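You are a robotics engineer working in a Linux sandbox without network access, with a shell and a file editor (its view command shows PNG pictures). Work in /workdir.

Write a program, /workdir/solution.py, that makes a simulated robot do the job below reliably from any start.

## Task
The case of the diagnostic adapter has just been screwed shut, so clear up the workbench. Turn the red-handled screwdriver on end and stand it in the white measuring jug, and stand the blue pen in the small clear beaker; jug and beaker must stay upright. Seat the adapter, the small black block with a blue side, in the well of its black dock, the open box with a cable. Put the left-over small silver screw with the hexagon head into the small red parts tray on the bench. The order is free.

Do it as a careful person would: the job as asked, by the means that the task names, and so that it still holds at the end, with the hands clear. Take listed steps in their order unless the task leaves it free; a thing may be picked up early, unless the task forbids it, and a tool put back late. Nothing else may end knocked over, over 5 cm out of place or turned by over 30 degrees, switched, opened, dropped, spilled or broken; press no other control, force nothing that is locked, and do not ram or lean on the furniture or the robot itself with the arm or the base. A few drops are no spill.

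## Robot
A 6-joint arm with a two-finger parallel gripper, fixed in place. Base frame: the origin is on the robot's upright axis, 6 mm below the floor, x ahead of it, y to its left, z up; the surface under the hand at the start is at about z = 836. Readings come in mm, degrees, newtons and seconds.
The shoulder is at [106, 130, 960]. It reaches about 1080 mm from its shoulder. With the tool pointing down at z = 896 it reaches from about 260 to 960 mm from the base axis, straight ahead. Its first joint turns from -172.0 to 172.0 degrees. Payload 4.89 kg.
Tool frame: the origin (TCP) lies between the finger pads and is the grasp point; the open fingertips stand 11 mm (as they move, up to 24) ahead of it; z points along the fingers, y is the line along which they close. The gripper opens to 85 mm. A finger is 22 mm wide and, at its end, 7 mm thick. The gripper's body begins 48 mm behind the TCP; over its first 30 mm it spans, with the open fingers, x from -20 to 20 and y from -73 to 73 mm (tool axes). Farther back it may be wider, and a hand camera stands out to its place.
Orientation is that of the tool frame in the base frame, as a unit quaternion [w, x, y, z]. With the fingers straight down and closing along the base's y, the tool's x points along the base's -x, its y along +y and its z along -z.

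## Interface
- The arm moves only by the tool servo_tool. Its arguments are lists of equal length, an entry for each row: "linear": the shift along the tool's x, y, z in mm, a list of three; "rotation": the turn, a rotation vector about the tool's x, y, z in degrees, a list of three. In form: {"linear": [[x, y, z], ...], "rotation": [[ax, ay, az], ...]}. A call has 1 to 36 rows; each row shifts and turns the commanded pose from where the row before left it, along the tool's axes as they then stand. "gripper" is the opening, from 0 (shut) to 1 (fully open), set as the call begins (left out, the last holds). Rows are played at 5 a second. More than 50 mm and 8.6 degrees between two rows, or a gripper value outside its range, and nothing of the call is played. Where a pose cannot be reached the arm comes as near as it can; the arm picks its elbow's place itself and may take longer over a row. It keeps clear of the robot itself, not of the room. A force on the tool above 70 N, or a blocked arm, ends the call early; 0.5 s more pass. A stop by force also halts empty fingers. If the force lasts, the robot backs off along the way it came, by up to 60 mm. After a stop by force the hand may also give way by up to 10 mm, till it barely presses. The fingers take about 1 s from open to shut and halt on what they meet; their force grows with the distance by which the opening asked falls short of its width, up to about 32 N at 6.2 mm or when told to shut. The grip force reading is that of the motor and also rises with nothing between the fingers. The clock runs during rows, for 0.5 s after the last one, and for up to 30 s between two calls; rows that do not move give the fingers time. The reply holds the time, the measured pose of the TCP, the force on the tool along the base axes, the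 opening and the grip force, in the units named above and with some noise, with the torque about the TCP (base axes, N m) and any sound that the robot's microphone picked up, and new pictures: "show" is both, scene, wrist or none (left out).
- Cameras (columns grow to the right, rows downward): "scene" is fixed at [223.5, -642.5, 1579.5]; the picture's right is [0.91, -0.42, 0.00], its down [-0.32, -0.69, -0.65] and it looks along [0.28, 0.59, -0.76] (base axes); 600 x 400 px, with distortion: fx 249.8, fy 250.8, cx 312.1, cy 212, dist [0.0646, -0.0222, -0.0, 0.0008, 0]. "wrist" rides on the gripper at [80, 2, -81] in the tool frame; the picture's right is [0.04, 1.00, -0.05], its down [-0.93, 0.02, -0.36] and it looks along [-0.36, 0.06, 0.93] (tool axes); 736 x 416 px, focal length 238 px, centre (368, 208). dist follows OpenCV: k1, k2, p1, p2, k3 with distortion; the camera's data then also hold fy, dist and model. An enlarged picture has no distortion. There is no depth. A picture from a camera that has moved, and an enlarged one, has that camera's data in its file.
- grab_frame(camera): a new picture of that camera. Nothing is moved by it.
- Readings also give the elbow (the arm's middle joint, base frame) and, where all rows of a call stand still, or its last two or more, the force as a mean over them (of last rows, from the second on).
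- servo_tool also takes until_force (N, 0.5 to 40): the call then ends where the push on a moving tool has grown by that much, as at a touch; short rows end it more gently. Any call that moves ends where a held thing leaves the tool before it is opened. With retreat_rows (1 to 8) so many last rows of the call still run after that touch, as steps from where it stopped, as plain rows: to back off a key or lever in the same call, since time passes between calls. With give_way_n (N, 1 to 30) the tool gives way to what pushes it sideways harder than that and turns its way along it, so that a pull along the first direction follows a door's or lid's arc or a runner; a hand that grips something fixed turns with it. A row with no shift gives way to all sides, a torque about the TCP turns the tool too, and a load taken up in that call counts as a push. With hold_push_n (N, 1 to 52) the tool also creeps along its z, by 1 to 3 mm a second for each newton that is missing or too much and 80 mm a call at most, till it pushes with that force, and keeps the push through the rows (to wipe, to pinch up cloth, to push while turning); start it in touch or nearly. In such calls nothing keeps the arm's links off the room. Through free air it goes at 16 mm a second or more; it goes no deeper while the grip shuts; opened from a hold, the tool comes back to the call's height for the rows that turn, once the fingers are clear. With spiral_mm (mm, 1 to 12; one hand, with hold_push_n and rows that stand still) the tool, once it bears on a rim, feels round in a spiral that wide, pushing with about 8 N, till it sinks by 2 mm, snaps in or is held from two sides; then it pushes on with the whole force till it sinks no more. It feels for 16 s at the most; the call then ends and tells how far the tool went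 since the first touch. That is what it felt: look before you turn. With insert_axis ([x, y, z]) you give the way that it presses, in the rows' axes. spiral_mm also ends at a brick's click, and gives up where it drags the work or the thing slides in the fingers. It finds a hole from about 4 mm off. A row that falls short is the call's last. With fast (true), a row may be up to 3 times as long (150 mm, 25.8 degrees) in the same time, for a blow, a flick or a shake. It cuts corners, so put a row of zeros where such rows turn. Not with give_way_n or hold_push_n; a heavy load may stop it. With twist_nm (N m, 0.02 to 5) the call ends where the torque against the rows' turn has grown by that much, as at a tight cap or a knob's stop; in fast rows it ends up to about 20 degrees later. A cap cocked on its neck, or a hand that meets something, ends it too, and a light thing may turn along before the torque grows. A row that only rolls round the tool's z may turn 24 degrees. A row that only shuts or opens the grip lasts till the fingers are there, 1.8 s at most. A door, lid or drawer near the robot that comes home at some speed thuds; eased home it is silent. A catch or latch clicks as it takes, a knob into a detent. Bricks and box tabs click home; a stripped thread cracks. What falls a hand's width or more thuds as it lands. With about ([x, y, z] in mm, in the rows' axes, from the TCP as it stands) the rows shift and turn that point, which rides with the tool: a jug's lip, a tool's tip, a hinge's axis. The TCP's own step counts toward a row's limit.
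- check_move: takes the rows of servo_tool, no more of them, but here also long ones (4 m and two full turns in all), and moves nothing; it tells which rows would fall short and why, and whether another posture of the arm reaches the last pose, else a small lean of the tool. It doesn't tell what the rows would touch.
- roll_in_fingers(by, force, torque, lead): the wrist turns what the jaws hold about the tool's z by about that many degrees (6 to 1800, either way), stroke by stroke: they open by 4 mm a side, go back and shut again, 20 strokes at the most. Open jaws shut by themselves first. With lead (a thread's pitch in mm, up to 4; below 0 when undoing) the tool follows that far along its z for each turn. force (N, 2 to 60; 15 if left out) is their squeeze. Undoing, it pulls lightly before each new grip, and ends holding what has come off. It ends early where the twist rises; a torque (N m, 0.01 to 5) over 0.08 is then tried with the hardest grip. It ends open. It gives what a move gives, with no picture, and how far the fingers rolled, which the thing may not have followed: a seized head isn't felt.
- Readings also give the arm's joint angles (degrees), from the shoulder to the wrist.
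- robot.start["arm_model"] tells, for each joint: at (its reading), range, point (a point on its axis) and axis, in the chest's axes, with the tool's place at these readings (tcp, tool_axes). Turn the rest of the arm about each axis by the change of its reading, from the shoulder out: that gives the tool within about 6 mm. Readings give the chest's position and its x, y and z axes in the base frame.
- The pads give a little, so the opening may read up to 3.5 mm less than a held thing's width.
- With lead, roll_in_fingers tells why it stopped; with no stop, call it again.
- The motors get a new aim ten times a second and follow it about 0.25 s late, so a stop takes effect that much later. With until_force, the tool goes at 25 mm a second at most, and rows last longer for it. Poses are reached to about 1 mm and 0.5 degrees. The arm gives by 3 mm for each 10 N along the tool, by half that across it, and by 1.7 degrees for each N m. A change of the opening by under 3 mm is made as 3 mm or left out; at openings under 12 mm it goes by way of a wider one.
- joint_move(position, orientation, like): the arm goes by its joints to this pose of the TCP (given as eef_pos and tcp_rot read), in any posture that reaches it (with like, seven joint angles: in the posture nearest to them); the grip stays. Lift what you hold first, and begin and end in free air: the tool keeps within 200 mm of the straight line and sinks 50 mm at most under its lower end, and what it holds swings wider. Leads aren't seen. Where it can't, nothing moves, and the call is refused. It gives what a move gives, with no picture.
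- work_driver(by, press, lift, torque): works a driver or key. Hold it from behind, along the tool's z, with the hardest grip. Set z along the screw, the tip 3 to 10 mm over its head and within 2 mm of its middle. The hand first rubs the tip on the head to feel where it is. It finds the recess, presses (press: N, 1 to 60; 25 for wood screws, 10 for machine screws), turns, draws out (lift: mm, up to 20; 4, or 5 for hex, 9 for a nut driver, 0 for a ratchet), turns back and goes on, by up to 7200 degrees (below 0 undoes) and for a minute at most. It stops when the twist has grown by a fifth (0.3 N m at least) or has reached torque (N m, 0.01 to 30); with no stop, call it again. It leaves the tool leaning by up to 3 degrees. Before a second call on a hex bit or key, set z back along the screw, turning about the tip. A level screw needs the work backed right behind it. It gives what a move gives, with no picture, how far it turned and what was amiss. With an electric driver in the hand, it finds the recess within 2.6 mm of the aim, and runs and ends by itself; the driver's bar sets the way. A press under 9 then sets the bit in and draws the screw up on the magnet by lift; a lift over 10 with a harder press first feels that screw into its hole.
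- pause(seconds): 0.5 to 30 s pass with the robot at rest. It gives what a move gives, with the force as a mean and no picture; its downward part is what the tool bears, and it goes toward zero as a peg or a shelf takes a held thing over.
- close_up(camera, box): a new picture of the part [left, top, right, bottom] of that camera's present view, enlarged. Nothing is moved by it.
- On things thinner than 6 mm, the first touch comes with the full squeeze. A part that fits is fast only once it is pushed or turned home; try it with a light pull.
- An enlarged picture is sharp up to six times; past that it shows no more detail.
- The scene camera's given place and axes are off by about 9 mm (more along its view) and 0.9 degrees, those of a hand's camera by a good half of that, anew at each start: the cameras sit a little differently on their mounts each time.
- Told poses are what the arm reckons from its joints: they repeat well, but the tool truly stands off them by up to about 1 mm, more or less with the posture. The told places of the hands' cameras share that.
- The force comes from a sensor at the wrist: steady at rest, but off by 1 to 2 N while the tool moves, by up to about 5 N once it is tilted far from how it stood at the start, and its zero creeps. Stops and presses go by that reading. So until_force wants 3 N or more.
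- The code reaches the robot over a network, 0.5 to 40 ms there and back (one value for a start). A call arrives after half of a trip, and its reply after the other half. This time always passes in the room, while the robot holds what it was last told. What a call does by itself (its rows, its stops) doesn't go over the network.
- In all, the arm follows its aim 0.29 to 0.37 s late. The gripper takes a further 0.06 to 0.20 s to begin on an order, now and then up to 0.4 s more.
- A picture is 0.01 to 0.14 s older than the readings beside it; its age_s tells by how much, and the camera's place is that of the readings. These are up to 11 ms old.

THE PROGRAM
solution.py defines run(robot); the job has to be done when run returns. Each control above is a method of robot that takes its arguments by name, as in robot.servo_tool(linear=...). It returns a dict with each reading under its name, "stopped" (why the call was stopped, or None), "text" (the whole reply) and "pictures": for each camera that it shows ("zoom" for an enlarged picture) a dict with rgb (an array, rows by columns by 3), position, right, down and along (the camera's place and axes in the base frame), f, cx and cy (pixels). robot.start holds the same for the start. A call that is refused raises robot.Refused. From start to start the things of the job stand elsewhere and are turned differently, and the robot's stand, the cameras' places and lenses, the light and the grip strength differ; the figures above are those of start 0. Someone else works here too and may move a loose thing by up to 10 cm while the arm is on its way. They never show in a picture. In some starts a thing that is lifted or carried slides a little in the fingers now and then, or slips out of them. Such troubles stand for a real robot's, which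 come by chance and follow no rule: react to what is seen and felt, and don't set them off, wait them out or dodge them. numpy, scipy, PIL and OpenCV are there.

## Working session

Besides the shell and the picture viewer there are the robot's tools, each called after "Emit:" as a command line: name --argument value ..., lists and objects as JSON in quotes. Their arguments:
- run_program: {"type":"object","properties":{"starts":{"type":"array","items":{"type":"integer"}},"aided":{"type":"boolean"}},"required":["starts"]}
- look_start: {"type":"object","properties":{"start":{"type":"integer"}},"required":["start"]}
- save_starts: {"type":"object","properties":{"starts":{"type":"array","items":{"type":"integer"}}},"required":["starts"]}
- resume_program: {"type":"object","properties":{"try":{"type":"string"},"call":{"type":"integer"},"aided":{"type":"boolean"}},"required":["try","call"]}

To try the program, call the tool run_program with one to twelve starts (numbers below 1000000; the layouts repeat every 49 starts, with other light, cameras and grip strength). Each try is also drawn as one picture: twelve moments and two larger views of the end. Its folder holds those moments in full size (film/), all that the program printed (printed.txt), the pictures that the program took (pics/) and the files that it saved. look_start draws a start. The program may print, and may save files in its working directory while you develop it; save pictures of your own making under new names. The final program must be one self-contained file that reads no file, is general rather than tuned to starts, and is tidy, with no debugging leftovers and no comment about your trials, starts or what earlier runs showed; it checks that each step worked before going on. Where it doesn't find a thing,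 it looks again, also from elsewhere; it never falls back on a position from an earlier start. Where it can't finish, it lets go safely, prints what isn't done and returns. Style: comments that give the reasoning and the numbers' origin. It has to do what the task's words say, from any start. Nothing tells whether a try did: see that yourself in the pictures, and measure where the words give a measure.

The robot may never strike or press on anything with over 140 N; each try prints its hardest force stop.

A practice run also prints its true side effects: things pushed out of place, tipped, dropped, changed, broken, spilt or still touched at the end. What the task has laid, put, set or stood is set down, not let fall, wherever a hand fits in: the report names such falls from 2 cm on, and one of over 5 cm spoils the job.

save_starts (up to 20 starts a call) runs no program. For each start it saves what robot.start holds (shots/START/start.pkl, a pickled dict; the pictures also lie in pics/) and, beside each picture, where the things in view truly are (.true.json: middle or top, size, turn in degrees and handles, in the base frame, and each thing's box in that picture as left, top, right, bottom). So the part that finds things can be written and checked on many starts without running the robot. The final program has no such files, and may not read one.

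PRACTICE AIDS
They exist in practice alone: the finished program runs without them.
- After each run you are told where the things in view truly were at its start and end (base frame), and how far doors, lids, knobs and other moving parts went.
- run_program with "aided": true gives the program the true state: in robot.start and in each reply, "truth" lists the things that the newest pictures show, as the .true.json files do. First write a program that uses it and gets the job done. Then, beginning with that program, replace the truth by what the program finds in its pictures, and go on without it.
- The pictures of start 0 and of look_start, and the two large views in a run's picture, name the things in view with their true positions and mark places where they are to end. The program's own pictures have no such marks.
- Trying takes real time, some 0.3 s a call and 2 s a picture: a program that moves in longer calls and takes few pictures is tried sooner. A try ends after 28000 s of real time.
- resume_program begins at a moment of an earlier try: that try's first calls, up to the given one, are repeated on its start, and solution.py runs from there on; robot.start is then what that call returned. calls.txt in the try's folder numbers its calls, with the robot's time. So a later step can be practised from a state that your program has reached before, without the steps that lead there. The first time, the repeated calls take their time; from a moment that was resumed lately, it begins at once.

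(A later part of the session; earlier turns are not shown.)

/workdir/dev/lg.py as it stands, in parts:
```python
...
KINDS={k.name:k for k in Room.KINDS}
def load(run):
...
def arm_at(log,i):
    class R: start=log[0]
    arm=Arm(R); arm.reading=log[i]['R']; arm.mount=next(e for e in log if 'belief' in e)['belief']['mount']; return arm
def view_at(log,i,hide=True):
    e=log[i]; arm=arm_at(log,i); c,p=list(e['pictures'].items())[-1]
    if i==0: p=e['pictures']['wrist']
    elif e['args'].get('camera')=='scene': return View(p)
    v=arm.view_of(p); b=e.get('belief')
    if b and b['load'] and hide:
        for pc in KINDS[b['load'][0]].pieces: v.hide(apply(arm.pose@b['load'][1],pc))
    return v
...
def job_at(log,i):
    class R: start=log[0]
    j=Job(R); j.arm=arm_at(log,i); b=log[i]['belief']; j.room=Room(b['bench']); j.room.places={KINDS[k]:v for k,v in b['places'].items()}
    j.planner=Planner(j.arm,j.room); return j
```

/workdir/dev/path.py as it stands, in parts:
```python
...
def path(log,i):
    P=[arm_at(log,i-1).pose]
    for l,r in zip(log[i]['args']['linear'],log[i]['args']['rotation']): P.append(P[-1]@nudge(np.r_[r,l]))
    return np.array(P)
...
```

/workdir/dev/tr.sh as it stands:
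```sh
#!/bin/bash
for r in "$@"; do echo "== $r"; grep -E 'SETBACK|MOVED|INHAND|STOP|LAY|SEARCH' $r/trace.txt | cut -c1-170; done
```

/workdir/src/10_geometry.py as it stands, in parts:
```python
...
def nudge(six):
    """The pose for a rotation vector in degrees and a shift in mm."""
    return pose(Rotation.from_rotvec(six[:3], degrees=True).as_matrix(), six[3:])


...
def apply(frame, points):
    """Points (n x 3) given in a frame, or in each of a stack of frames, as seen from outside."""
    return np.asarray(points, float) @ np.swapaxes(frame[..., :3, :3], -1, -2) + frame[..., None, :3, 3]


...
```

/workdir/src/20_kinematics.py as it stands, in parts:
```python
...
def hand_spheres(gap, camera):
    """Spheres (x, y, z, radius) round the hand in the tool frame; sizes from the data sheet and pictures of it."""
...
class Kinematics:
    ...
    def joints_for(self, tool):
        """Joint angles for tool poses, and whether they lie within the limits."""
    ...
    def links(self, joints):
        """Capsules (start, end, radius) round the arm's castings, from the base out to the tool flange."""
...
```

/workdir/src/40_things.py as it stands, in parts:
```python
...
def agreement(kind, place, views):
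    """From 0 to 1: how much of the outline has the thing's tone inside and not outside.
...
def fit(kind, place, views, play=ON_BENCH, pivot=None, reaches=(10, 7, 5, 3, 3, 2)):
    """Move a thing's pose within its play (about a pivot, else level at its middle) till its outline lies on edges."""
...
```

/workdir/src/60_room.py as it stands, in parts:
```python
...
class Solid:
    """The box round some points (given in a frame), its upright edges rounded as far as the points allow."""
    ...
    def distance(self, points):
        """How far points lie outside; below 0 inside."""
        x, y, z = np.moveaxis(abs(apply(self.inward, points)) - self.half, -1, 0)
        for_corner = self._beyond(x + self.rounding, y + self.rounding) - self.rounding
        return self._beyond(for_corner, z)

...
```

Emit:
run_program --starts '[150,155,159,162,170,179]' --aided false

```text
start 150: the program ran to its end; ended at 388 s after 207 calls; force stops 0; side effects: none; picture: runs/025_start150/film.png
truly, at the start (base frame, mm): screwdriver middle [623.0, -208.0, 835.0], turned 49.0 degrees; measuring jug middle [336.0, -352.0, 886.0], turned 70.0 degrees; pen middle [681.0, -187.0, 828.0], turned -125.0 degrees; beaker middle [628.0, -729.0, 861.0], turned -162.0 degrees; diagnostic adapter middle [891.0, -332.0, 848.0], turned -73.0 degrees; adapter dock well top [1034.0, -259.0, 833.0], turned -134.0 degrees; adapter dock middle [1034.0, -259.0, 839.0], turned -134.0 degrees; eight millimetre bolt middle [598.0, -37.0, 830.0], turned -77.0 degrees; parts tray middle [816.0, 40.0, 838.0], turned -125.0 degrees
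truly, at the end (base frame, mm): screwdriver middle [352.0, -327.0, 917.0], turned -146.0 degrees; measuring jug middle [335.0, -352.0, 886.0], turned 70.0 degrees; pen middle [627.0, -745.0, 889.0], turned 84.0 degrees; beaker middle [627.0, -729.0, 861.0], turned -162.0 degrees; diagnostic adapter middle [1033.0, -262.0, 858.0], turned 49.0 degrees; adapter dock well top [1034.0, -259.0, 833.0], turned -134.0 degrees; adapter dock middle [1034.0, -259.0, 839.0], turned -134.0 degrees; eight millimetre bolt middle [816.0, 39.0, 834.0], turned 146.0 degrees; parts tray middle [816.0, 39.0, 838.0], turned -125.0 degrees
truly, parts that move: computer power key slides from 0 (shut) to 4 (open) mm: -0 at the start, -0 to -0 on the way, -0 at the end; sanitiser pump slides from 0 (shut) to 13 (open) mm: -0 at the start, -0 to -0 on the way, -0 at the end; remote power key slides from 0 (shut) to 4 (open) mm: -0 at the start, -0 to -0 on the way, -0 at the end; workbench left drawer slides from 0 (shut) to 440 (open) mm: 0 at the start, 0 to 0 on the way, 0 at the end; workbench drawer lock turns from 0 (shut) to 90 (open) degrees: 90 at the start, 90 to 90 on the way, 90 at the end; workbench right drawer slides from 0 (shut) to 440 (open) mm: 0 at the start, 0 to 0 on the way, 0 at the end
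Setback: the adapter seems to have been moved.
Setback: the adapter slipped out of the fingers.
Setback: the adapter slipped out of the fingers.
Setback: the adapter lay on its side.
Setback: the adapter slipped out of the fingers.
Setback: the pen slipped out of the fingers.
All four things are seen to be in their places.

start 155: the program ran to its end; ended at 222 s after 121 calls; force stops 0; side effects: none; picture: runs/025_start155/film.png
truly, at the start (base frame, mm): screwdriver middle [415.0, -84.0, 844.0], turned -98.0 degrees; measuring jug middle [383.0, -409.0, 894.0], turned -170.0 degrees; pen middle [542.0, -116.0, 836.0], turned 91.0 degrees; beaker middle [867.0, -426.0, 869.0], turned -120.0 degrees; diagnostic adapter middle [846.0, 38.0, 857.0], turned 129.0 degrees; adapter dock well top [935.0, 240.0, 841.0], turned -80.0 degrees; adapter dock middle [935.0, 240.0, 848.0], turned -80.0 degrees; eight millimetre bolt middle [340.0, -124.0, 838.0], turned -96.0 degrees; parts tray middle [409.0, 157.0, 847.0], turned 124.0 degrees
truly, at the end (base frame, mm): screwdriver middle [368.0, -406.0, 925.0], turned -141.0 degrees; measuring jug middle [380.0, -411.0, 894.0], turned -170.0 degrees; pen middle [880.0, -433.0, 897.0], turned 150.0 degrees; beaker middle [867.0, -425.0, 869.0], turned -120.0 degrees; diagnostic adapter middle [936.0, 239.0, 867.0], turned -80.0 degrees; adapter dock well top [935.0, 240.0, 841.0], turned -80.0 degrees; adapter dock middle [935.0, 240.0, 848.0], turned -80.0 degrees; eight millimetre bolt middle [411.0, 157.0, 842.0], turned 34.0 degrees; parts tray middle [409.0, 157.0, 847.0], turned 124.0 degrees; computer power key middle [601.0, -578.0, 991.0], slid to -0.0 (shut 0.0, open 4.0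)
truly, parts that move: computer power key slides from 0 (shut) to 4 (open) mm: -0 at the start, -0 to -0 on the way, -0 at the end; sanitiser pump slides from 0 (shut) to 13 (open) mm: -0 at the start, -0 to -0 on the way, -0 at the end; remote power key slides from 0 (shut) to 4 (open) mm: -0 at the start, -0 to -0 on the way, -0 at the end
All four things are seen to be in their places.

start 159: the program ran to its end; ended at 241 s after 130 calls; force stops 0; side effects: none; picture: runs/025_start159/film.png
truly, at the start (base frame, mm): screwdriver middle [557.0, -305.0, 842.0], turned -114.0 degrees; measuring jug middle [284.0, -384.0, 892.0], turned 25.0 degrees; pen middle [718.0, -243.0, 834.0], turned -24.0 degrees; beaker middle [613.0, -684.0, 867.0], turned -132.0 degrees; diagnostic adapter middle [968.0, -512.0, 855.0], turned 35.0 degrees; adapter dock well top [966.0, -319.0, 839.0], turned 51.0 degrees; adapter dock middle [966.0, -319.0, 846.0], turned 51.0 degrees; eight millimetre bolt middle [424.0, -208.0, 836.0], turned -82.0 degrees; parts tray middle [816.0, -58.0, 845.0], turned -68.0 degrees
truly, at the end (base frame, mm): screwdriver middle [311.0, -367.0, 923.0], turned -147.0 degrees; measuring jug middle [284.0, -384.0, 892.0], turned 25.0 degrees; pen middle [627.0, -688.0, 896.0], turned 164.0 degrees; beaker middle [613.0, -684.0, 867.0], turned -132.0 degrees; diagnostic adapter middle [966.0, -320.0, 865.0], turned 50.0 degrees; adapter dock well top [966.0, -319.0, 839.0], turned 51.0 degrees; adapter dock middle [966.0, -319.0, 846.0], turned 51.0 degrees; eight millimetre bolt middle [818.0, -58.0, 840.0], turned 22.0 degrees; parts tray middle [816.0, -58.0, 845.0], turned -68.0 degrees
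truly, parts that move: computer power key slides from 0 (shut) to 4 (open) mm: -0 at the start, -0 to -0 on the way, -0 at the end; sanitiser pump slides from 0 (shut) to 13 (open) mm: -0 at the start, -0 to -0 on the way, -0 at the end; remote power key slides from 0 (shut) to 4 (open) mm: -0 at the start, -0 to -0 on the way, -0 at the end; workbench left drawer slides from 0 (shut) to 440 (open) mm: 0 at the start, 0 to 0 on the way, 0 at the end; workbench drawer lock turns from 0 (shut) to 90 (open) degrees: 90 at the start, 90 to 90 on the way, 90 at the end; workbench right drawer slides from 0 (shut) to 440 (open) mm: 0 at the start, 0 to 0 on the way, 0 at the end; workbench right door turns from 0 (shut) to 105 (open) degrees: 0 at the start, 0 to 0 on the way, 0 at the end
Setback: the fingers met something on their way down to the pen.
All four things are seen to be in their places.

start 162: the program ran to its end; ended at 239 s after 130 calls; force stops 0; side effects: none; picture: runs/025_start162/film.png
truly, at the start (base frame, mm): screwdriver middle [520.0, -306.0, 835.0], turned 30.0 degrees; measuring jug middle [223.0, -378.0, 885.0], turned -53.0 degrees; pen middle [699.0, -321.0, 827.0], turned 134.0 degrees; beaker middle [774.0, -656.0, 860.0], turned 107.0 degrees; diagnostic adapter middle [876.0, -47.0, 848.0], turned -72.0 degrees; adapter dock well top [922.0, -409.0, 832.0], turned -13.0 degrees; adapter dock middle [922.0, -409.0, 839.0], turned -13.0 degrees; eight millimetre bolt middle [546.0, -159.0, 829.0], turned 151.0 degrees; parts tray middle [637.0, -33.0, 838.0], turned 131.0 degrees
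truly, at the end (base frame, mm): screwdriver middle [247.0, -393.0, 916.0], turned -166.0 degrees; measuring jug middle [223.0, -378.0, 885.0], turned -53.0 degrees; beaker middle [774.0, -656.0, 860.0], turned 107.0 degrees; diagnostic adapter middle [922.0, -409.0, 858.0], turned -13.0 degrees; adapter dock well top [922.0, -409.0, 832.0], turned -13.0 degrees; adapter dock middle [922.0, -409.0, 839.0], turned -13.0 degrees; eight millimetre bolt middle [637.0, -33.0, 833.0], turned -139.0 degrees; parts tray middle [637.0, -33.0, 838.0], turned 131.0 degrees
truly, parts that move: computer power key slides from 0 (shut) to 4 (open) mm: -0 at the start, -0 to -0 on the way, -0 at the end; sanitiser pump slides from 0 (shut) to 13 (open) mm: -0 at the start, -0 to -0 on the way, -0 at the end; remote power key slides from 0 (shut) to 4 (open) mm: -0 at the start, -0 to -0 on the way, -0 at the end; workbench left drawer slides from 0 (shut) to 440 (open) mm: 0 at the start, 0 to 0 on the way, 0 at the end; workbench drawer lock turns from 0 (shut) to 90 (open) degrees: 90 at the start, 90 to 90 on the way, 90 at the end; workbench right drawer slides from 0 (shut) to 440 (open) mm: 0 at the start, 0 to 0 on the way, 0 at the end
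Setback: the fingers met something on their way down to the adapter.
All four things are seen to be in their places.

start 170: the program ran to its end; ended at 302 s after 157 calls; force stops 0; side effects: none; picture: runs/025_start170/film.png
truly, at the start (base frame, mm): screwdriver middle [484.0, 16.0, 833.0], turned 81.0 degrees; measuring jug middle [486.0, -292.0, 883.0], turned -40.0 degrees; pen middle [674.0, 148.0, 825.0], turned 119.0 degrees; beaker middle [955.0, -331.0, 858.0], turned 3.0 degrees; diagnostic adapter middle [633.0, 398.0, 846.0], turned -57.0 degrees; adapter dock well top [836.0, 271.0, 830.0], turned -101.0 degrees; adapter dock middle [836.0, 271.0, 837.0], turned -101.0 degrees; eight millimetre bolt middle [371.0, -187.0, 827.0], turned -53.0 degrees; parts tray middle [333.0, 542.0, 836.0], turned 21.0 degrees; sanitiser pump middle [877.0, 8.0, 1005.0], slid to -0.0 (shut 0.0, open 13.0); report sheet middle [684.0, -102.0, 821.0], its own corners [[595.0, -260.0, 821.0], [804.0, -239.0, 821.0], [774.0, 57.0, 821.0], [565.0, 35.0, 821.0]], 100% lying open; computer power key middle [686.0, -429.0, 980.0], slid to -0.0 (shut 0.0, open 4.0); car key middle [676.0, -317.0, 828.0], turned -3.0 degrees; sanitiser bottle middle [887.0, 14.0, 898.0], turned -63.0 degrees
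truly, at the end (base frame, mm): screwdriver middle [512.0, -286.0, 914.0], turned 94.0 degrees; measuring jug middle [499.0, -258.0, 883.0], turned -51.0 degrees; pen middle [959.0, -346.0, 886.0], turned 107.0 degrees; beaker middle [955.0, -331.0, 858.0], turned 3.0 degrees; diagnostic adapter middle [839.0, 272.0, 856.0], turned 79.0 degrees; adapter dock well top [836.0, 271.0, 830.0], turned -101.0 degrees; adapter dock middle [836.0, 271.0, 837.0], turned -101.0 degrees; eight millimetre bolt middle [334.0, 545.0, 831.0], turned 111.0 degrees; parts tray middle [333.0, 542.0, 836.0], turned 21.0 degrees; sanitiser pump middle [877.0, 8.0, 1005.0], slid to -0.0 (shut 0.0, open 13.0); report sheet middle [684.0, -101.0, 821.0], its own corners [[594.0, -259.0, 821.0], [803.0, -238.0, 821.0], [774.0, 57.0, 821.0], [565.0, 36.0, 821.0]], 100% lying open; computer power key middle [686.0, -429.0, 980.0], slid to -0.0 (shut 0.0, open 4.0); car key middle [676.0, -317.0, 828.0], turned -3.0 degrees; sanitiser bottle middle [887.0, 14.0, 898.0], turned -63.0 degrees
truly, parts that move: sanitiser pump slides from 0 (shut) to 13 (open) mm: -0 at the start, -0 to -0 on the way, -0 at the end; computer power key slides from 0 (shut) to 4 (open) mm: -0 at the start, -0 to -0 on the way, -0 at the end; remote power key slides from 0 (shut) to 4 (open) mm: -0 at the start, -0 to -0 on the way, -0 at the end; workbench left drawer slides from 0 (shut) to 440 (open) mm: 0 at the start, 0 to 0 on the way, 0 at the end; workbench right drawer slides from 0 (shut) to 440 (open) mm: 0 at the start, 0 to 0 on the way, 0 at the end
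Setback: the screw slipped out of the fingers.
Setback: the screwdriver slipped out of the fingers.
All four things are seen to be in their places.

start 179: the program ran to its end; ended at 244 s after 128 calls; force stops 0; side effects: none; picture: runs/025_start179/film.png
truly, at the start (base frame, mm): screwdriver middle [535.0, -185.0, 839.0], turned -74.0 degrees; measuring jug middle [302.0, -329.0, 890.0], turned 22.0 degrees; pen middle [648.0, -279.0, 831.0], turned -142.0 degrees; beaker middle [558.0, -786.0, 865.0], turned -110.0 degrees; diagnostic adapter middle [721.0, -368.0, 852.0], turned -100.0 degrees; adapter dock well top [996.0, -330.0, 836.0], turned -84.0 degrees; adapter dock middle [996.0, -330.0, 843.0], turned -84.0 degrees; eight millimetre bolt middle [319.0, -195.0, 833.0], turned -11.0 degrees; parts tray middle [736.0, 9.0, 842.0], turned 121.0 degrees
truly, at the end (base frame, mm): screwdriver middle [329.0, -315.0, 920.0], turned -147.0 degrees; measuring jug middle [300.0, -330.0, 890.0], turned 22.0 degrees; pen middle [560.0, -802.0, 893.0], turned 92.0 degrees; beaker middle [558.0, -786.0, 865.0], turned -110.0 degrees; diagnostic adapter middle [997.0, -328.0, 862.0], turned -83.0 degrees; adapter dock well top [996.0, -330.0, 836.0], turned -84.0 degrees; adapter dock middle [996.0, -330.0, 843.0], turned -84.0 degrees; eight millimetre bolt middle [737.0, 9.0, 837.0], turned -149.0 degrees; parts tray middle [736.0, 9.0, 842.0], turned 121.0 degrees
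truly, parts that move: computer power key slides from 0 (shut) to 4 (open) mm: -0 at the start, -0 to -0 on the way, -0 at the end; sanitiser pump slides from 0 (shut) to 13 (open) mm: -0 at the start, -0 to -0 on the way, -0 at the end; remote power key slides from 0 (shut) to 4 (open) mm: -0 at the start, -0 to -0 on the way, -0 at the end
Setback: the adapter seems to have been moved.
All four things are seen to be in their places.
```

```bash
cd /workdir && dev/tr.sh runs/025_*; sed -n '/TAKE SCREWDRIVER/,$p' runs/025_start170/trace.txt | cut -c1-140 | head -70
```

```text
== runs/025_start150
 25  51.3   SETBACK the adapter seems to have been moved
 41  77.5    STOP: stopped in row 5: the held thing left the tool; the commanded pose is now the measured one
 41  77.5   SETBACK the adapter slipped out of the fingers
 57 105.3    STOP: stopped in row 13: the held thing left the tool; the commanded pose is now the measured one
 57 105.3   SETBACK the adapter slipped out of the fingers
 82 144.9 SET_DOWN ADAPTER LAY
109 200.4    STOP: stopped in row 7: the held thing left the tool; the commanded pose is now the measured one
109 200.4   SETBACK the adapter slipped out of the fingers
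147 268.1    STOP: stopped in row 9: the held thing left the tool; the commanded pose is now the measured one
147 268.1   SETBACK the pen slipped out of the fingers
== runs/025_start155
== runs/025_start159
 74 135.8   SETBACK the fingers met something on their way down to the pen
== runs/025_start162
 27  55.3   SETBACK the fingers met something on their way down to the adapter
== runs/025_start170
 61 120.2    STOP: stopped in row 4: the held thing left the tool; the commanded pose is now the measured one
 61 120.2   SETBACK the screw slipped out of the fingers
129 252.4    STOP: stopped in row 23: the held thing left the tool; the commanded pose is now the measured one
129 252.4   SETBACK the screwdriver slipped out of the fingers
== runs/025_start179
 25  52.0   SETBACK the adapter seems to have been moved
119 233.3 TAKE SCREWDRIVER
119 233.3   route 1 [-44   1 127 108  63  50] room 34 0.0s
121 238.1   find screwdriver 1.04 @483,17
124 243.0   feel [-0.9 -0.2  0.7] F [-0.6, -0.9, -0.9]
125 245.3   gap 0 -> 23.9
126 245.3   along 5.0
128 247.1 SET_DOWN SCREWDRIVER
128 247.1   route 2 [ -54    6   86   73   61 -126] room 19 0.0s
129 252.4    STOP: stopped in row 23: the held thing left the tool; the commanded pose is now the measured one
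129 252.4   SETBACK the screwdriver slipped out of the fingers
129 252.4   route 1 [-36  12  76  83  99 -65] room 120 0.0s
131 255.0   find jug 0.96 @510,-277
131 255.0   route 1 [-16  -6 103  98 100 -94] room 137 0.0s
133 257.6   find screwdriver 0.99 @501,-11
133 257.6   route 1 [  9  19  92  88 116 -73] room 115 0.0s
135 260.0   find screwdriver 1.02 @501,-11
135 260.0   grasp w 24.0 x -67 tilt 34 0.5s
135 260.0 TAKE SCREWDRIVER
135 260.0   route 1 [-13  28  89  84  97 -11] room 34 0.0s
137 264.1   find screwdriver 0.99 @501,-10
140 269.0   feel [ 0.1 -0.1  0.2] F [0.8, -0.1, -0.9]
141 271.1   gap 0 -> 23.9
142 271.1   along 0.0
144 272.9 SET_DOWN SCREWDRIVER
144 272.9   route 2 [-40  -1 105 129 114  41] room 19 0.0s
146 279.7   slid [-0. -0. -0.]
147 279.7   home jug 875 0.00
149 288.6   feel [ 0.1 -0.7  0.2] F [0.3, 0.2, 0.4]
150 288.6   home jug 23769 0.00
151 290.5   gap 38.0 -> 38.0
152 292.6   route 1 [-57   3  81  80  81  64] room 140 0.0s
154 295.4   route 1 [-81  25  71  54  60  29] room 81 0.0s
156 297.8   athome 1.00
156 297.8   done? screwdriver True 0.74
156 297.8   route 1 [-24  -1  86  85  90 -24] room 140 0.0s
```

View /workdir/runs/025_start162/film.png

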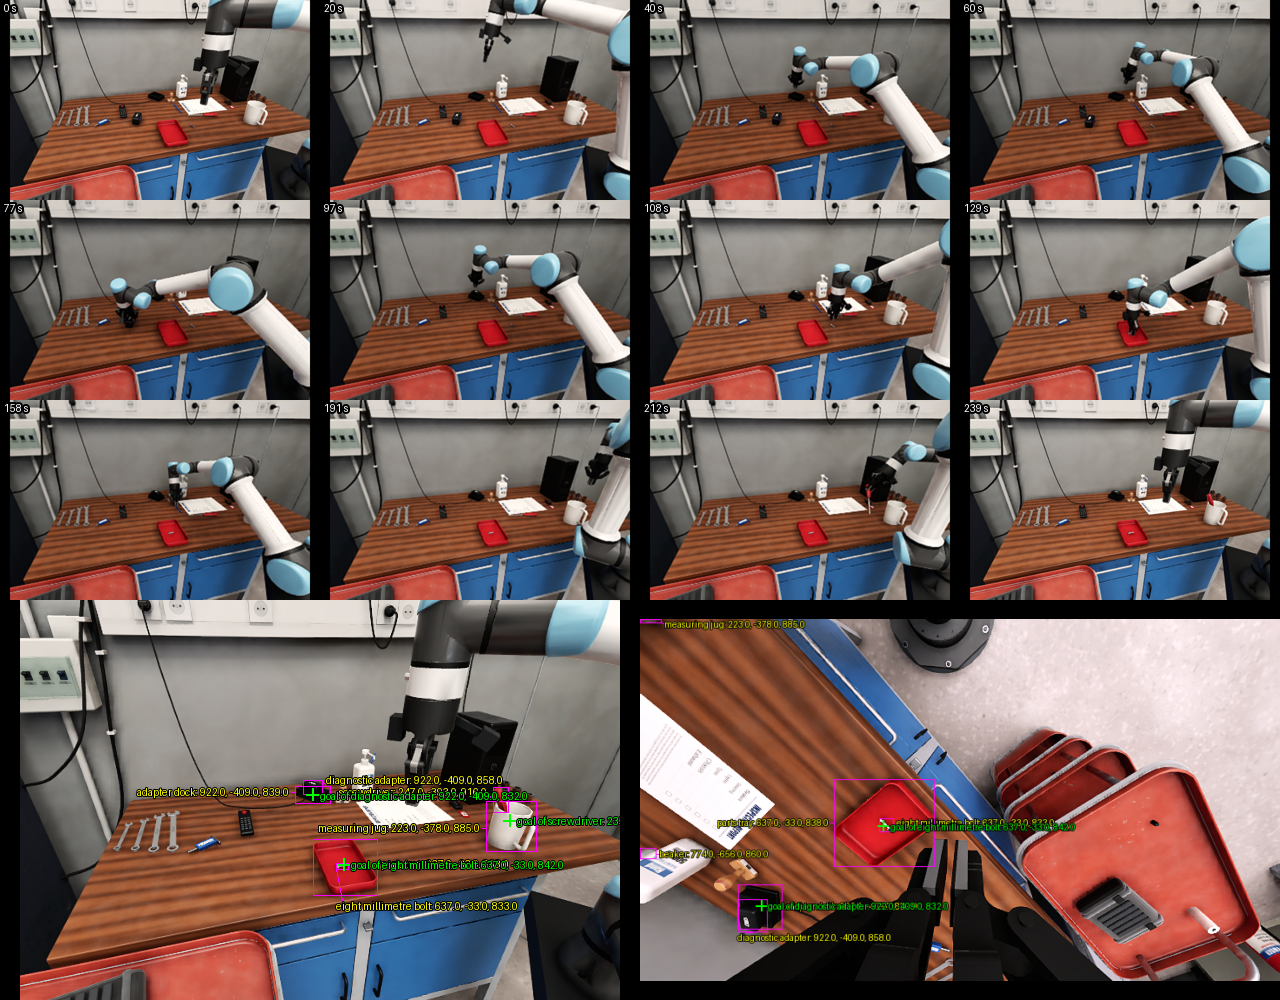

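```bash
cd /workdir && grep -n -E "done\?|TAKE|SETBACK|feel|find (adapter|pen)" runs/025_start162/trace.txt | cut -c1-130; echo; sed -n '/TAKE PEN/,/SET_DOWN PEN/p' runs/025_start159/trace.txt | cut -c1-130; python - <<'EOF'
import pickle,numpy as np
L=pickle.load(open('runs/025_start170/log.pkl','rb'))
for i in (127,128,129,130):
    e=L[i]; print(i,e['call'],e.get('eef_pos'),e.get('force'),e.get('finger_gap'),e.get('text','')[:400].replace('\n',' | ') if i==129 else '')
b=L[129]['belief']; print(b['load'] and np.round(b['load'][1],1)); print(b['places']['jug'][:3,3])
EOF
```

```text
9: 17  25.6   find adapter 0.70 @873,-48
11: 17  25.6   find pen 0.95 @698,-318
16: 21  43.1   find adapter 0.98 @875,-46
18: 23  45.6   find adapter 0.96 @875,-46
20: 23  45.6 TAKE ADAPTER
22: 25  52.2   find adapter 1.04 @876,-46
23: 27  55.3   feel [ 0.4  0.6 18.9] F [-0.6, 0.4, 2.2]
24: 27  55.3   SETBACK the fingers met something on their way down to the adapter
28: 32  63.0   find adapter 0.93 @896,-1
30: 34  65.0   find adapter 0.90 @896,-1
32: 34  65.0 TAKE ADAPTER
34: 36  68.8   find adapter 1.03 @897,-0
35: 39  73.5   feel [-0.4  0.3  0.4] F [-0.2, -0.1, 1.5]
36: 41  74.6   find adapter 1.03 @898,-1
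41: 47  89.3   feel [0.3 0.6 8.7] F [-0.2, 0.2, 0.7]
47: 54  99.2   done? adapter True 0.71
53: 58 104.5 TAKE SCREW
56: 63 113.4   feel [-0.5 -0.1  2.8] F [0.1, -0.1, 1.1]
61: 70 127.5   feel [-0.2  0.   6.2] F [-0.2, 0.1, 1.1]
67: 77 135.9   done? screw True 0.94
71: 81 143.6   find pen 1.02 @699,-320
73: 81 143.6 TAKE PEN
75: 83 149.0   find pen 1.04 @699,-320
76: 86 154.7   feel [-0.1  0.5  3.6] F [0.1, 0.1, 1.0]
83: 96 173.8   feel [-0.1 -0.1  0. ] F [-1.0, -0.4, 2.1]
89:103 186.6   done? pen True 0.90
95:107 193.9 TAKE SCREWDRIVER
98:112 202.7   feel [-0.5  0.1  0. ] F [0.1, 1.1, 0.4]
105:122 226.0   feel [-0.8 -0.5  0.3] F [-0.6, 0.7, -0.6]
111:129 234.8   done? screwdriver True 0.73

 70 126.9 TAKE PEN
 70 126.9   route 1 [-33  23 106 149  87  -8] room 31 0.0s
 72 131.7   find pen 1.04 @718,-244
 74 135.8   feel [ 0.   0.1 14.1] F [0.5, -0.1, 0.5]
 74 135.8   SETBACK the fingers met something on their way down to the pen
 75 137.3   route 2 [-67  52  36  90  80 104] room 42 0.1s
 77 143.3   find beaker 0.72 @614,-685
 77 143.3   route 2 [-40  32  73 102  81  70] room 91 0.0s
 79 146.9   find pen 1.00 @637,-195
 79 146.9   route 1 [-46  10 110 129  74  63] room 87 0.0s
 81 148.9   find pen 1.03 @637,-195
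 81 148.9   grasp w 9.0 x -58 tilt 20 0.5s
 81 148.9 TAKE PEN
 81 148.9   route 1 [-33  10 124 154  87  -8] room 31 0.0s
 83 152.9   find pen 1.04 @637,-195
 86 158.6   feel [-0.1  0.4  5.3] F [0.2, -0.3, 0.7]
 88 162.0   gap 0 -> 8.8
 89 162.0   along -5.0
 91 163.8 SET_DOWN PEN
127 close_up None None None 
128 servo_tool [471.2, -50.9, 893.4] [-0.8, -1.2, -1.7] 23.9 
129 servo_tool [538.6, -120.4, 1027.2] [-0.8, -0.5, -0.9] 0.0 time_s: 252.4 | eef_pos: [538.6, -120.4, 1027.2] | tcp_rot: [0.067, -0.022, 0.956, 0.285] | force: [-0.8, -0.5, -0.9] | ft_torque: [0.11, -0.12, -0.02] | finger_gap: 0.0 | gripper_force: 29.5 | joint angles: [-44.3, 4.4, 0.0, 103.8, 88.2, 61.8, -52.0] | elbow: [88.1, -17.9, 1383.8] | joints allow a turn about the tool's z of: [220.0, -120.0] | chest position: [0.0, -0.0, 960.1] | chest axes: [[1.0, 0.0, 0.0], [0.0, 1.0
130 servo_tool [566.2, -254.7, 1148.4] [0.2, 0.1, -0.8] 4.0 
[[ 0.8 -0.   0.6 50.6]
 [-0.  -1.   0.   0. ]
 [ 0.6 -0.  -0.8 54. ]
 [ 0.   0.   0.   1. ]]
[ 509.87773536 -275.34223986  882.75      ]
```

```bash
cd /workdir && grep -n "find jug" runs/025_start170/trace.txt; sed -n '/TAKE SCREW$/,/TAKE SCREWDRIVER/p' runs/025_start170/trace.txt | cut -c1-130 | head -70; cat dev/lg.py | head -50
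```

```text
3: 17  24.0   find jug 0.74 @502,-305
97:115 225.4   find jug 0.95 @513,-275
99:117 227.9   find jug 0.87 @510,-275
114:131 255.0   find jug 0.96 @510,-277
 53 107.0 TAKE SCREW
 53 107.0   route 1 [-53 -10 137 127  90  -1] room 31 0.0s
 55 110.2   find screw 1.00 @369,-185
 58 115.6   feel [0.  0.  4.7] F [0.3, 0.0, 0.1]
 60 119.1   gap 0 -> 12.4
 61 120.2    STOP: stopped in row 4: the held thing left the tool; the commanded pose is now the measured one
 61 120.2   SETBACK the screw slipped out of the fingers
 61 120.2   route 1 [41  7 90 98 80 98] room 140 0.0s
 63 125.0   find tray 1.03 @333,542
 63 125.0   route 1 [-68 -21 113  86  82  52] room 140 0.0s
 65 130.1   find screw 1.00 @369,-185
 65 130.1   route 1 [-38  16  81  68 101  93] room 102 0.0s
 67 132.4   find screw 1.00 @369,-185
 67 132.4   grasp w 13 x 3 tilt 0 0.2s
 67 132.4 TAKE SCREW
 67 132.4   route 1 [-53 -10 137 127  90  -3] room 31 0.0s
 69 136.0   find screw 1.00 @368,-184
 72 141.4   feel [0.3 0.2 4.6] F [0.5, 0.2, 0.2]
 74 144.9   gap 0 -> 12.4
 75 146.6 SET_DOWN SCREW
 75 146.6   route 1 [ 51  22  99 122  90 -60] room 31 0.0s
 78 155.6   home tray 43164 0.01
 80 160.3   feel [1.5 0.1 7.9] F [0.1, 0.1, 0.6]
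 81 160.3   home tray 68311 0.02
 82 162.3   gap 27 -> 27.2
 83 163.9   route 1 [ 59  23  67  85  99 -64] room 138 0.0s
 85 166.1   route 1 [ 31  31  60  68  67 -99] room 140 0.0s
 87 168.5   athome 1.00
 87 168.5   done? screw True 0.92
 87 168.5   route 2 [-23  46  62 138  99 -92] room 40 0.2s
 89 174.3   find beaker 1.04 @950,-331
 89 174.3   route 2 [  6  33  72  97  96 -37] room 81 0.1s
 91 178.7   find pen 1.04 @672,147
 91 178.7   grasp w 9.0 x -40 tilt 20 0.8s
 91 178.7 TAKE PEN
 91 178.7   route 1 [ -8  30  87 104  74  51] room 31 0.0s
 93 183.6   find pen 1.04 @672,149
 96 189.1   feel [0.5 0.1 4.8] F [0.5, -0.6, -0.3]
 98 192.4   gap 0 -> 9.2
 99 192.4   along 2.0
101 194.2 SET_DOWN PEN
101 194.2   route 2 [-21  62  33 132 126  38] room 16 0.2s
103 200.8   slid [ 1.7 -5.4  3. ]
104 200.8   home beaker 1655 0.00
106 207.3   feel [-0.5  0.2 -0.2] F [-0.5, 0.6, 2.0]
107 207.3   home beaker 9369 0.00
108 209.2   gap 23.0 -> 22.9
109 211.3   route 1 [-24  44  50 119  97 -63] room 28 0.0s
111 215.2   route 2 [-17  59  35 117 124  18] room 34 0.0s
113 219.8   athome 1.00
113 219.8   done? pen True 0.97
113 219.8   route 2 [-60   5  94  94  81  64] room 108 0.3s
115 225.4   find jug 0.95 @513,-275
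115 225.4   route 1 [-86  12 105  80  50  26] room 109 0.0s
117 227.9   find jug 0.87 @510,-275
117 227.9   route 2 [-14   7 107 104  93 -16] room 96 0.1s
119 233.3   find screwdriver 1.03 @482,15
119 233.3   grasp w 24.0 x -67 tilt 34 0.8s
119 233.3 TAKE SCREWDRIVER
import sys; sys.path.insert(0,'dev')
from t4 import *
KINDS={k.name:k for k in Room.KINDS}
def load(run):
    log=pickle.load(open(run+'/log.pkl','rb')); T={}; R={}
    for e in log:
        for p in e['pictures'].values():
            if p['rgb'].ndim<3: p['rgb']=cv2.imdecode(p['rgb'],1)
        T={**T,**{t['name']:t for t in e.get('truth') or []}}; e['T']=T
        if 'eef_pos' in e: R=e
        e['R']=R
    return log
def arm_at(log,i):
    class R: start=log[0]
    arm=Arm(R); arm.reading=log[i]['R']; arm.mount=next(e for e in log if 'belief' in e)['belief']['mount']; return arm
def view_at(log,i,hide=True):
    e=log[i]; arm=arm_at(log,i); c,p=list(e['pictures'].items())[-1]
    if i==0: p=e['pictures']['wrist']
    elif e['args'].get('camera')=='scene': return View(p)
    v=arm.view_of(p); b=e.get('belief')
    if b and b['load'] and hide:
        for pc in KINDS[b['load'][0]].pieces: v.hide(apply(arm.pose@b['load'][1],pc))
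    return v
def survey_of(log): return [view_at(log,i) for i,e in enumerate(log) if 'wrist' in e['pictures'] and 'belief' not in e]
def pic(log,i,g=.7):
    e=log[i]; im=(255*(list(e['pictures'].values())[-1]['rgb'][:,:,::-1]/255)**g).astype(np.uint8).copy()
    cv2.putText(im,'%d %s'%(i,e['stage']),(3,28),0,1,(0,255,255),2); return im
def save(ims,n,sc,f='/tmp/b.png'): cv2.imwrite(f,cv2.resize(tile(ims,n),None,fx=sc,fy=sc,interpolation=cv2.INTER_AREA))
if __name__=='__main__':
    log=load(sys.argv[1]); n=int(sys.argv[2]); sc=float(sys.argv[3]); lo=int(sys.argv[4]); hi=int(sys.argv[5]) if len(sys.argv)>5 else 999
    save([pic(log,i) for i,e in enumerate(log) if e['pictures'] and lo<=i<=hi],n,sc)
def job_at(log,i):
    class R: start=log[0]
    j=Job(R); j.arm=arm_at(log,i); b=log[i]['belief']; j.room=Room(b['bench']); j.room.places={KINDS[k]:v for k,v in b['places'].items()}
    j.planner=Planner(j.arm,j.room); return j
```

View /workdir/runs/025_start170/film.png

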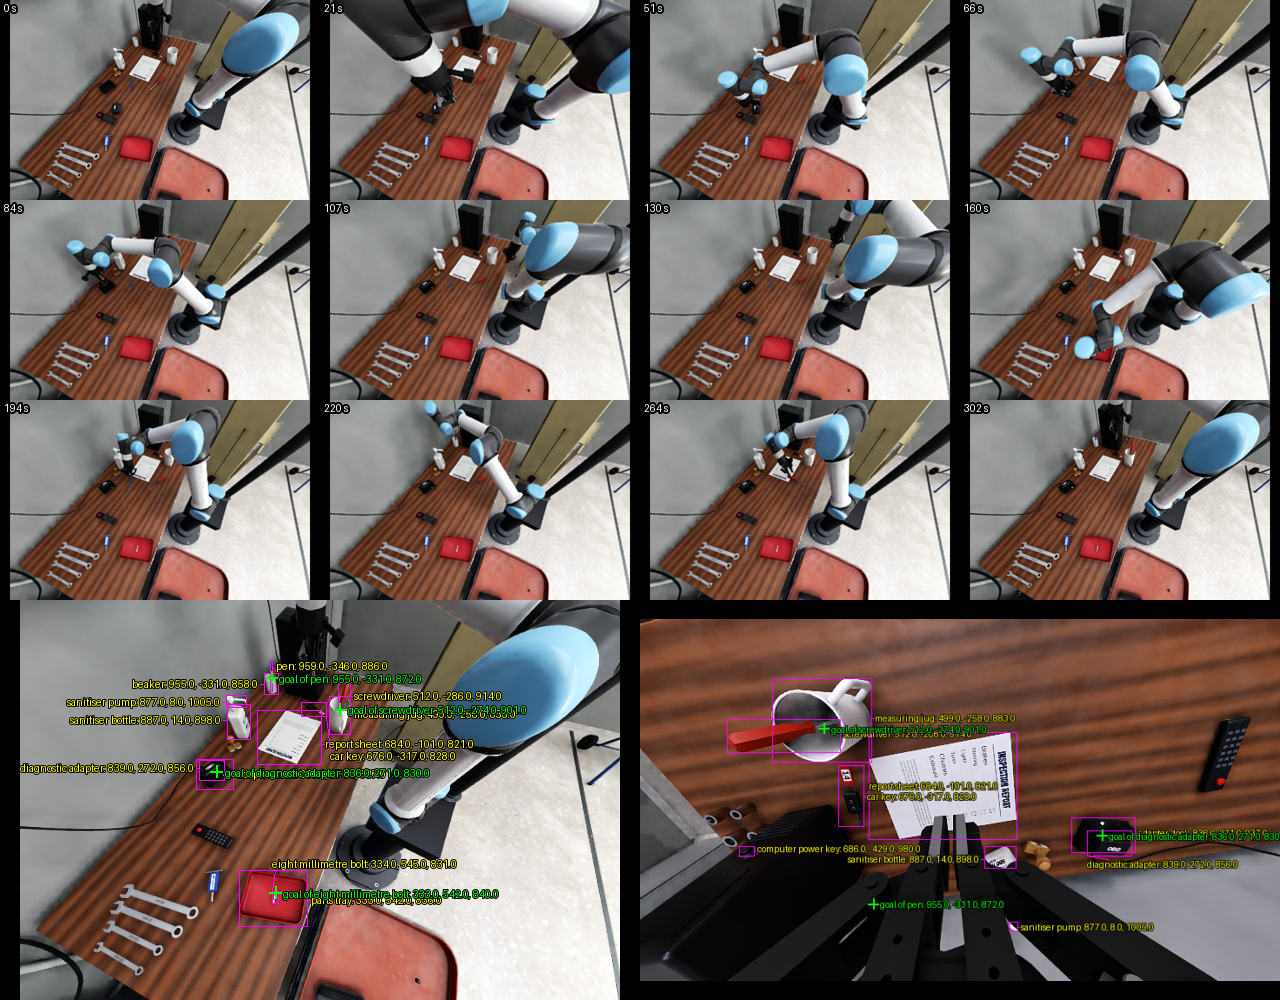

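```bash
cd /workdir && ls runs/025_start170/film | tr '\n' ' '; cat > dev/near.py <<'EOF'
import sys; sys.path.insert(0,'dev')
from lg import *
log=load(sys.argv[1]); K=KINDS[sys.argv[2]]
first=next(i for i,e in enumerate(log) if 'belief' in e and K.name in e['belief']['places'])
j=job_at(log,first); P=j.room.places[K]; sol=[Solid(P,p) for p in K.pieces]
for i,e in enumerate(log):
    if e['call']!='servo_tool' : continue
    arm=arm_at(log,i-1); p=arm.pose; ps=[]
    for l,r in zip(e['args']['linear'],e['args']['rotation']):
        p=p@nudge(np.r_[r,l]); ps.append(p)
    ps=np.array(ps); q,ok=arm.kinematics.joints_for(ps)
    h=hand_spheres(arm.gap,arm.camera); m=apply(ps,h[:,:3])
    d=np.min([s.distance(m)-h[:,3] for s in sol],0)
    dl=[min((s.distance(a+(b-a)*np.linspace(0,1,12)[:,None])-r).min() for s in sol) for a,b,r in arm.kinematics.links(q)]
    if min(d.min(),min(dl))<float(sys.argv[3]): print(i,e['time_s'],e['stage'],'hand %.0f'%d.min(),np.unravel_index(d.argmin(),d.shape)[0],'/',len(ps),h[np.unravel_index(d.argmin(),d.shape)[1]].round(),'links',np.round(dl))
for i,e in enumerate(log):
    if 'wrist' in e['pictures'] or 'zoom' in e['pictures']:
        v=view_at(log,i); a=agreement(K,P,[v]); Q=fit(K,P,[v],reaches=(20,14,10,7,5,3)); b=agreement(K,Q,[v])
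        if b>0.4: print(i,e['R']['time_s'],e['stage'],'%.2f %.2f'%(a,b),Q[:2,3].round())
EOF
python dev/near.py runs/025_start170 jug 70
```

```text
00_0s.png 01_21s.png 02_51s.png 03_66s.png 04_84s.png 05_107s.png 06_130s.png 07_160s.png 08_194s.png 09_220s.png 10_264s.png 11_302s.png 52 107.0 locate screw hand 67 17 / 21 [-7.  6. 20.  5.] links [377. 326. 573. 310. 284. 246. 187.]
54 110.2 take screw hand 53 5 / 11 [ -7.  26. -29.  12.] links [377. 329. 601. 266. 236. 182. 127.]
56 111.2 confirm screw hand 51 0 / 1 [ -46.    0. -103.   22.] links [377. 362. 600. 259. 228. 173. 118.]
57 113.6 confirm screw hand 24 8 / 9 [ -46.    0. -103.   22.] links [377. 362. 574. 235. 201. 138.  87.]
58 115.6 confirm screw hand 19 7 / 8 [ -46.    0. -103.   22.] links [377. 362. 564. 228. 193. 128.  78.]
59 116.8 confirm screw hand 21 0 / 3 [ -46.    0. -103.   22.] links [377. 362. 569. 232. 197. 133.  82.]
60 119.1 confirm screw hand 21 0 / 5 [ -46.    0. -103.   22.] links [377. 362. 568. 231. 197. 132.  82.]
61 120.2 confirm screw hand 28 0 / 5 [ -46.    0. -103.   22.] links [377. 362. 580. 240. 207. 146.  93.]
62 125.0 locate tray hand 65 0 / 20 [ -7. -24. -29.  12.] links [377. 378. 572. 243. 235. 187. 132.]
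68 136.0 take screw hand 23 5 / 13 [-7.  6. 20.  5.] links [377. 362. 500. 260. 235. 183. 127.]
70 137.0 confirm screw hand 52 0 / 1 [ -46.    0. -103.   22.] links [377. 362. 601. 261. 229. 174. 119.]
71 139.4 confirm screw hand 25 8 / 9 [ -46.    0. -103.   22.] links [377. 362. 575. 237. 202. 139.  88.]
72 141.4 confirm screw hand 21 7 / 8 [ -46.    0. -103.   22.] links [377. 362. 565. 230. 194. 128.  79.]
73 142.7 confirm screw hand 22 0 / 3 [ -46.    0. -103.   22.] links [377. 362. 570. 233. 198. 134.  83.]
74 144.9 confirm screw hand 22 0 / 5 [ -46.    0. -103.   22.] links [377. 361. 569. 233. 198. 133.  82.]
75 146.6 confirm screw hand 30 0 / 5 [ -46.    0. -103.   22.] links [377. 361. 581. 243. 208. 146.  94.]
76 151.1 set_down screw hand 54 0 / 19 [ -46.    0. -103.   22.] links [377. 368. 547. 222. 216. 176. 121.]
114 225.4 locate jug hand 62 14 / 22 [-7. -6. 20.  5.] links [377. 323. 274. 231. 227. 267. 210.]
116 227.9 locate jug hand 66 2 / 8 [ 7.  6. 20.  5.] links [377. 289. 462. 373. 304. 287. 225.]
118 233.3 locate screwdriver hand 52 7 / 22 [-7. -6. 20.  5.] links [377. 295. 468. 254. 252. 210. 158.]
123 241.6 confirm screwdriver hand 69 8 / 9 [ -46.    0. -125.   22.] links [377. 383. 531. 167. 157.  94.  78.]
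124 243.0 confirm screwdriver hand 69 0 / 4 [ -46.    0. -125.   22.] links [377. 382. 527. 163. 153.  89.  74.]
125 245.3 confirm screwdriver hand 69 0 / 5 [ -46.    0. -125.   22.] links [377. 382. 528. 164. 154.  89.  74.]
128 247.1 confirm screwdriver hand 70 0 / 5 [ -46.    0. -125.   22.] links [377. 383. 538. 175. 165. 103.  83.]
148 286.9 set_down screwdriver hand 23 30 / 31 [  7. -16.  20.   5.] links [377. 393. 543. 194. 193. 217. 162.]
149 288.6 set_down screwdriver hand 17 4 / 5 [  7. -16.  20.   5.] links [377. 399. 541. 189. 188. 212. 157.]
151 290.5 set_down screwdriver hand 17 0 / 4 [ 7. 16. 20.  5.] links [377. 399. 540. 189. 188. 212. 157.]
152 292.6 set_down screwdriver hand 30 0 / 7 [ 7. 23. 19.  5.] links [377. 401. 550. 203. 202. 228. 172.]
0 0.0 None 0.74 0.91 [ 499. -303.]
1 0.0 None 0.74 0.92 [ 499. -304.]
3 2.0 None 0.72 0.78 [ 494. -301.]
5 4.3 None 0.66 0.76 [ 496. -306.]
7 7.7 None 0.72 0.73 [ 501. -303.]
11 14.3 None 0.89 0.93 [ 501. -304.]
17 24.0 None 0.73 0.73 [ 502. -307.]
53 107.0 locate screw 0.94 0.96 [ 498. -302.]
65 130.1 locate screw 0.91 0.96 [ 498. -303.]
67 132.4 locate screw 0.87 0.89 [ 501. -303.]
115 225.4 locate jug 0.18 0.93 [ 512. -275.]
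117 227.9 locate jug 0.19 0.76 [ 509. -275.]
131 255.0 locate jug 0.18 0.96 [ 510. -276.]
150 288.6 set_down screwdriver 0.28 0.91 [ 511. -272.]
154 295.4 is_done screwdriver 0.18 0.86 [ 512. -272.]
156 297.8 is_done screwdriver 0.28 0.73 [ 509. -276.]
```

```bash
cd /workdir && python - <<'EOF'
import cv2,numpy as np,glob
ims=[]
for f in sorted(glob.glob('runs/025_start170/film/*.png')):
    if any(k in f for k in('00_','06_','07_','08_','09_','11_')):
        im=cv2.imread(f); print(im.shape)
        c=cv2.resize(im[60:170,270:380],None,fx=3.5,fy=3.5,interpolation=cv2.INTER_CUBIC); cv2.putText(c,f.split('_')[-1],(3,20),0,.7,(0,255,255),2); cv2.drawMarker(c,(193,190),(0,255,0)); ims.append(c)
cv2.imwrite('/tmp/b.png',np.vstack([np.hstack(ims[:3]),np.hstack(ims[3:])]))
import sys; sys.path.insert(0,'dev')
from lg import *
log=load('runs/025_start170')
for i in (68,114):
    arm=arm_at(log,i-1); p=arm.pose; print(i,p[:3,3].round(),log[i]['args'].get('gripper'))
    for l,r in zip(log[i]['args']['linear'],log[i]['args']['rotation']):
        p=p@nudge(np.r_[r,l]); print('  ',p[:3,3].round(),end='')
    print()
EOF
```

```text
(400, 640, 3)
(400, 640, 3)
(400, 640, 3)
(400, 640, 3)
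(400, 640, 3)
(400, 640, 3)
68 [ 488. -229. 1067.] 0.3176470588235294
   [ 479. -231. 1051.]   [ 470. -231. 1035.]   [ 460. -230. 1019.]   [ 449. -228. 1003.]   [ 438. -225.  988.]   [ 427. -222.  972.]   [ 416. -217.  957.]   [ 405. -211.  943.]   [ 393. -204.  928.]   [ 382. -196.  914.]   [ 371. -187.  901.]   [ 371. -187.  901.]   [ 371. -187.  901.]
114 [ 947. -264. 1008.] 0.047058823529411764
   [ 909. -255. 1006.]   [ 870. -244. 1002.]   [ 832. -229.  999.]   [ 795. -213.  994.]   [ 759. -196.  990.]   [ 723. -177.  984.]   [ 688. -157.  979.]   [ 654. -136.  973.]   [ 654. -136.  973.]   [ 641. -162.  983.]   [ 627. -186.  993.]   [ 612. -210. 1003.]   [ 595. -232. 1012.]   [ 578. -252. 1022.]   [ 560. -272. 1032.]   [ 541. -290. 1041.]   [ 522. -307. 1051.]   [ 502. -322. 1060.]   [ 482. -336. 1069.]   [ 461. -349. 1078.]   [ 461. -349. 1078.]   [ 461. -349. 1078.]
```

View /tmp/b.png

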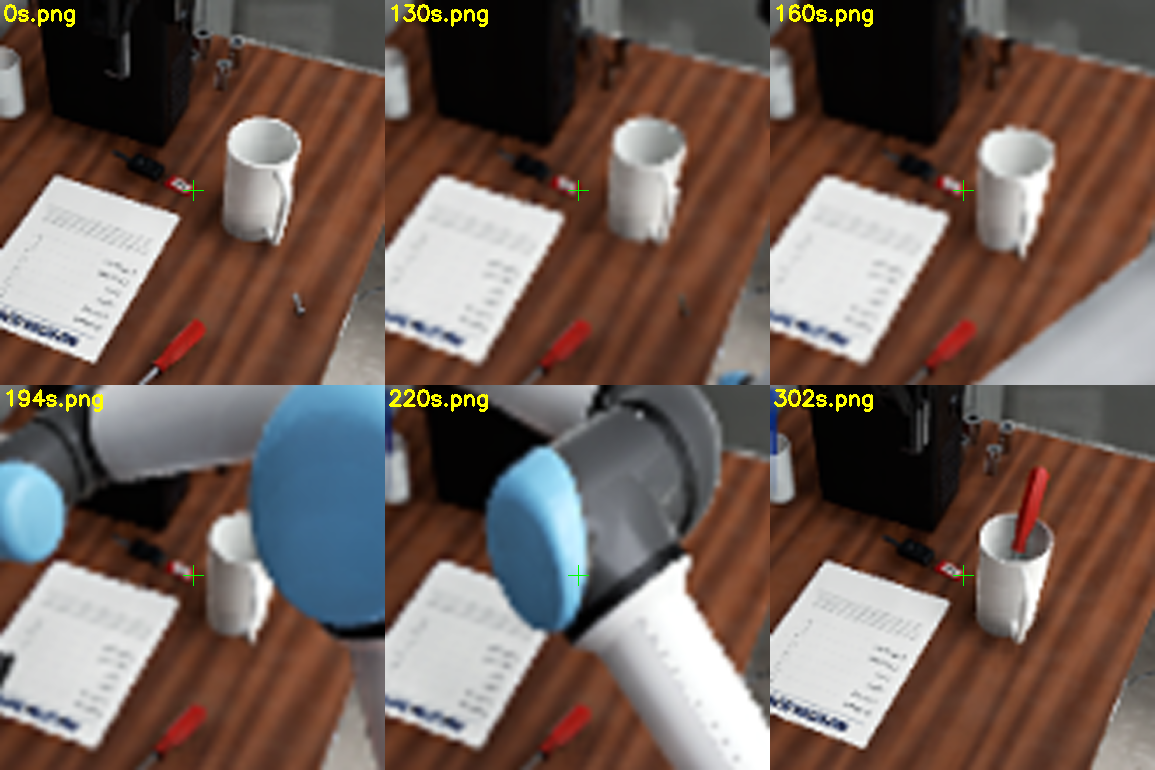

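```bash
cd /workdir && sed -n 66,72p runs/025_start170/calls.txt | cut -c1-100; python - <<'EOF'
import pickle
L=pickle.load(open('runs/025_start170/log.pkl','rb'))
calls=[(i,L[i]['args']) for i in range(68,78) if L[i]['call']=='servo_tool']
open('solution.py','w').write('CALLS=%r\n'%calls+'''
def run(robot):
    last=None
    for i,a in CALLS:
        n=len(a['linear']); step=2 if i in (68,76) else n
        for k in range(0,n,step):
            r=robot.servo_tool(**{**a,'linear':a['linear'][k:k+step],'rotation':a['rotation'][k:k+step],'show':'scene'})
            j=[(t['centre'],t['yaw']) for t in r.get('truth',[]) if t['name']=='measuring jug']
            print(i,k,r['eef_pos'],r['force'],j if j!=last else ''); last=j
''')
EOF
```

```text
66 132.4 s servo_tool
67 132.4 s close_up
68 136.0 s servo_tool
69 136.1 s close_up
70 137.0 s servo_tool
71 139.4 s servo_tool
72 141.4 s servo_tool
```

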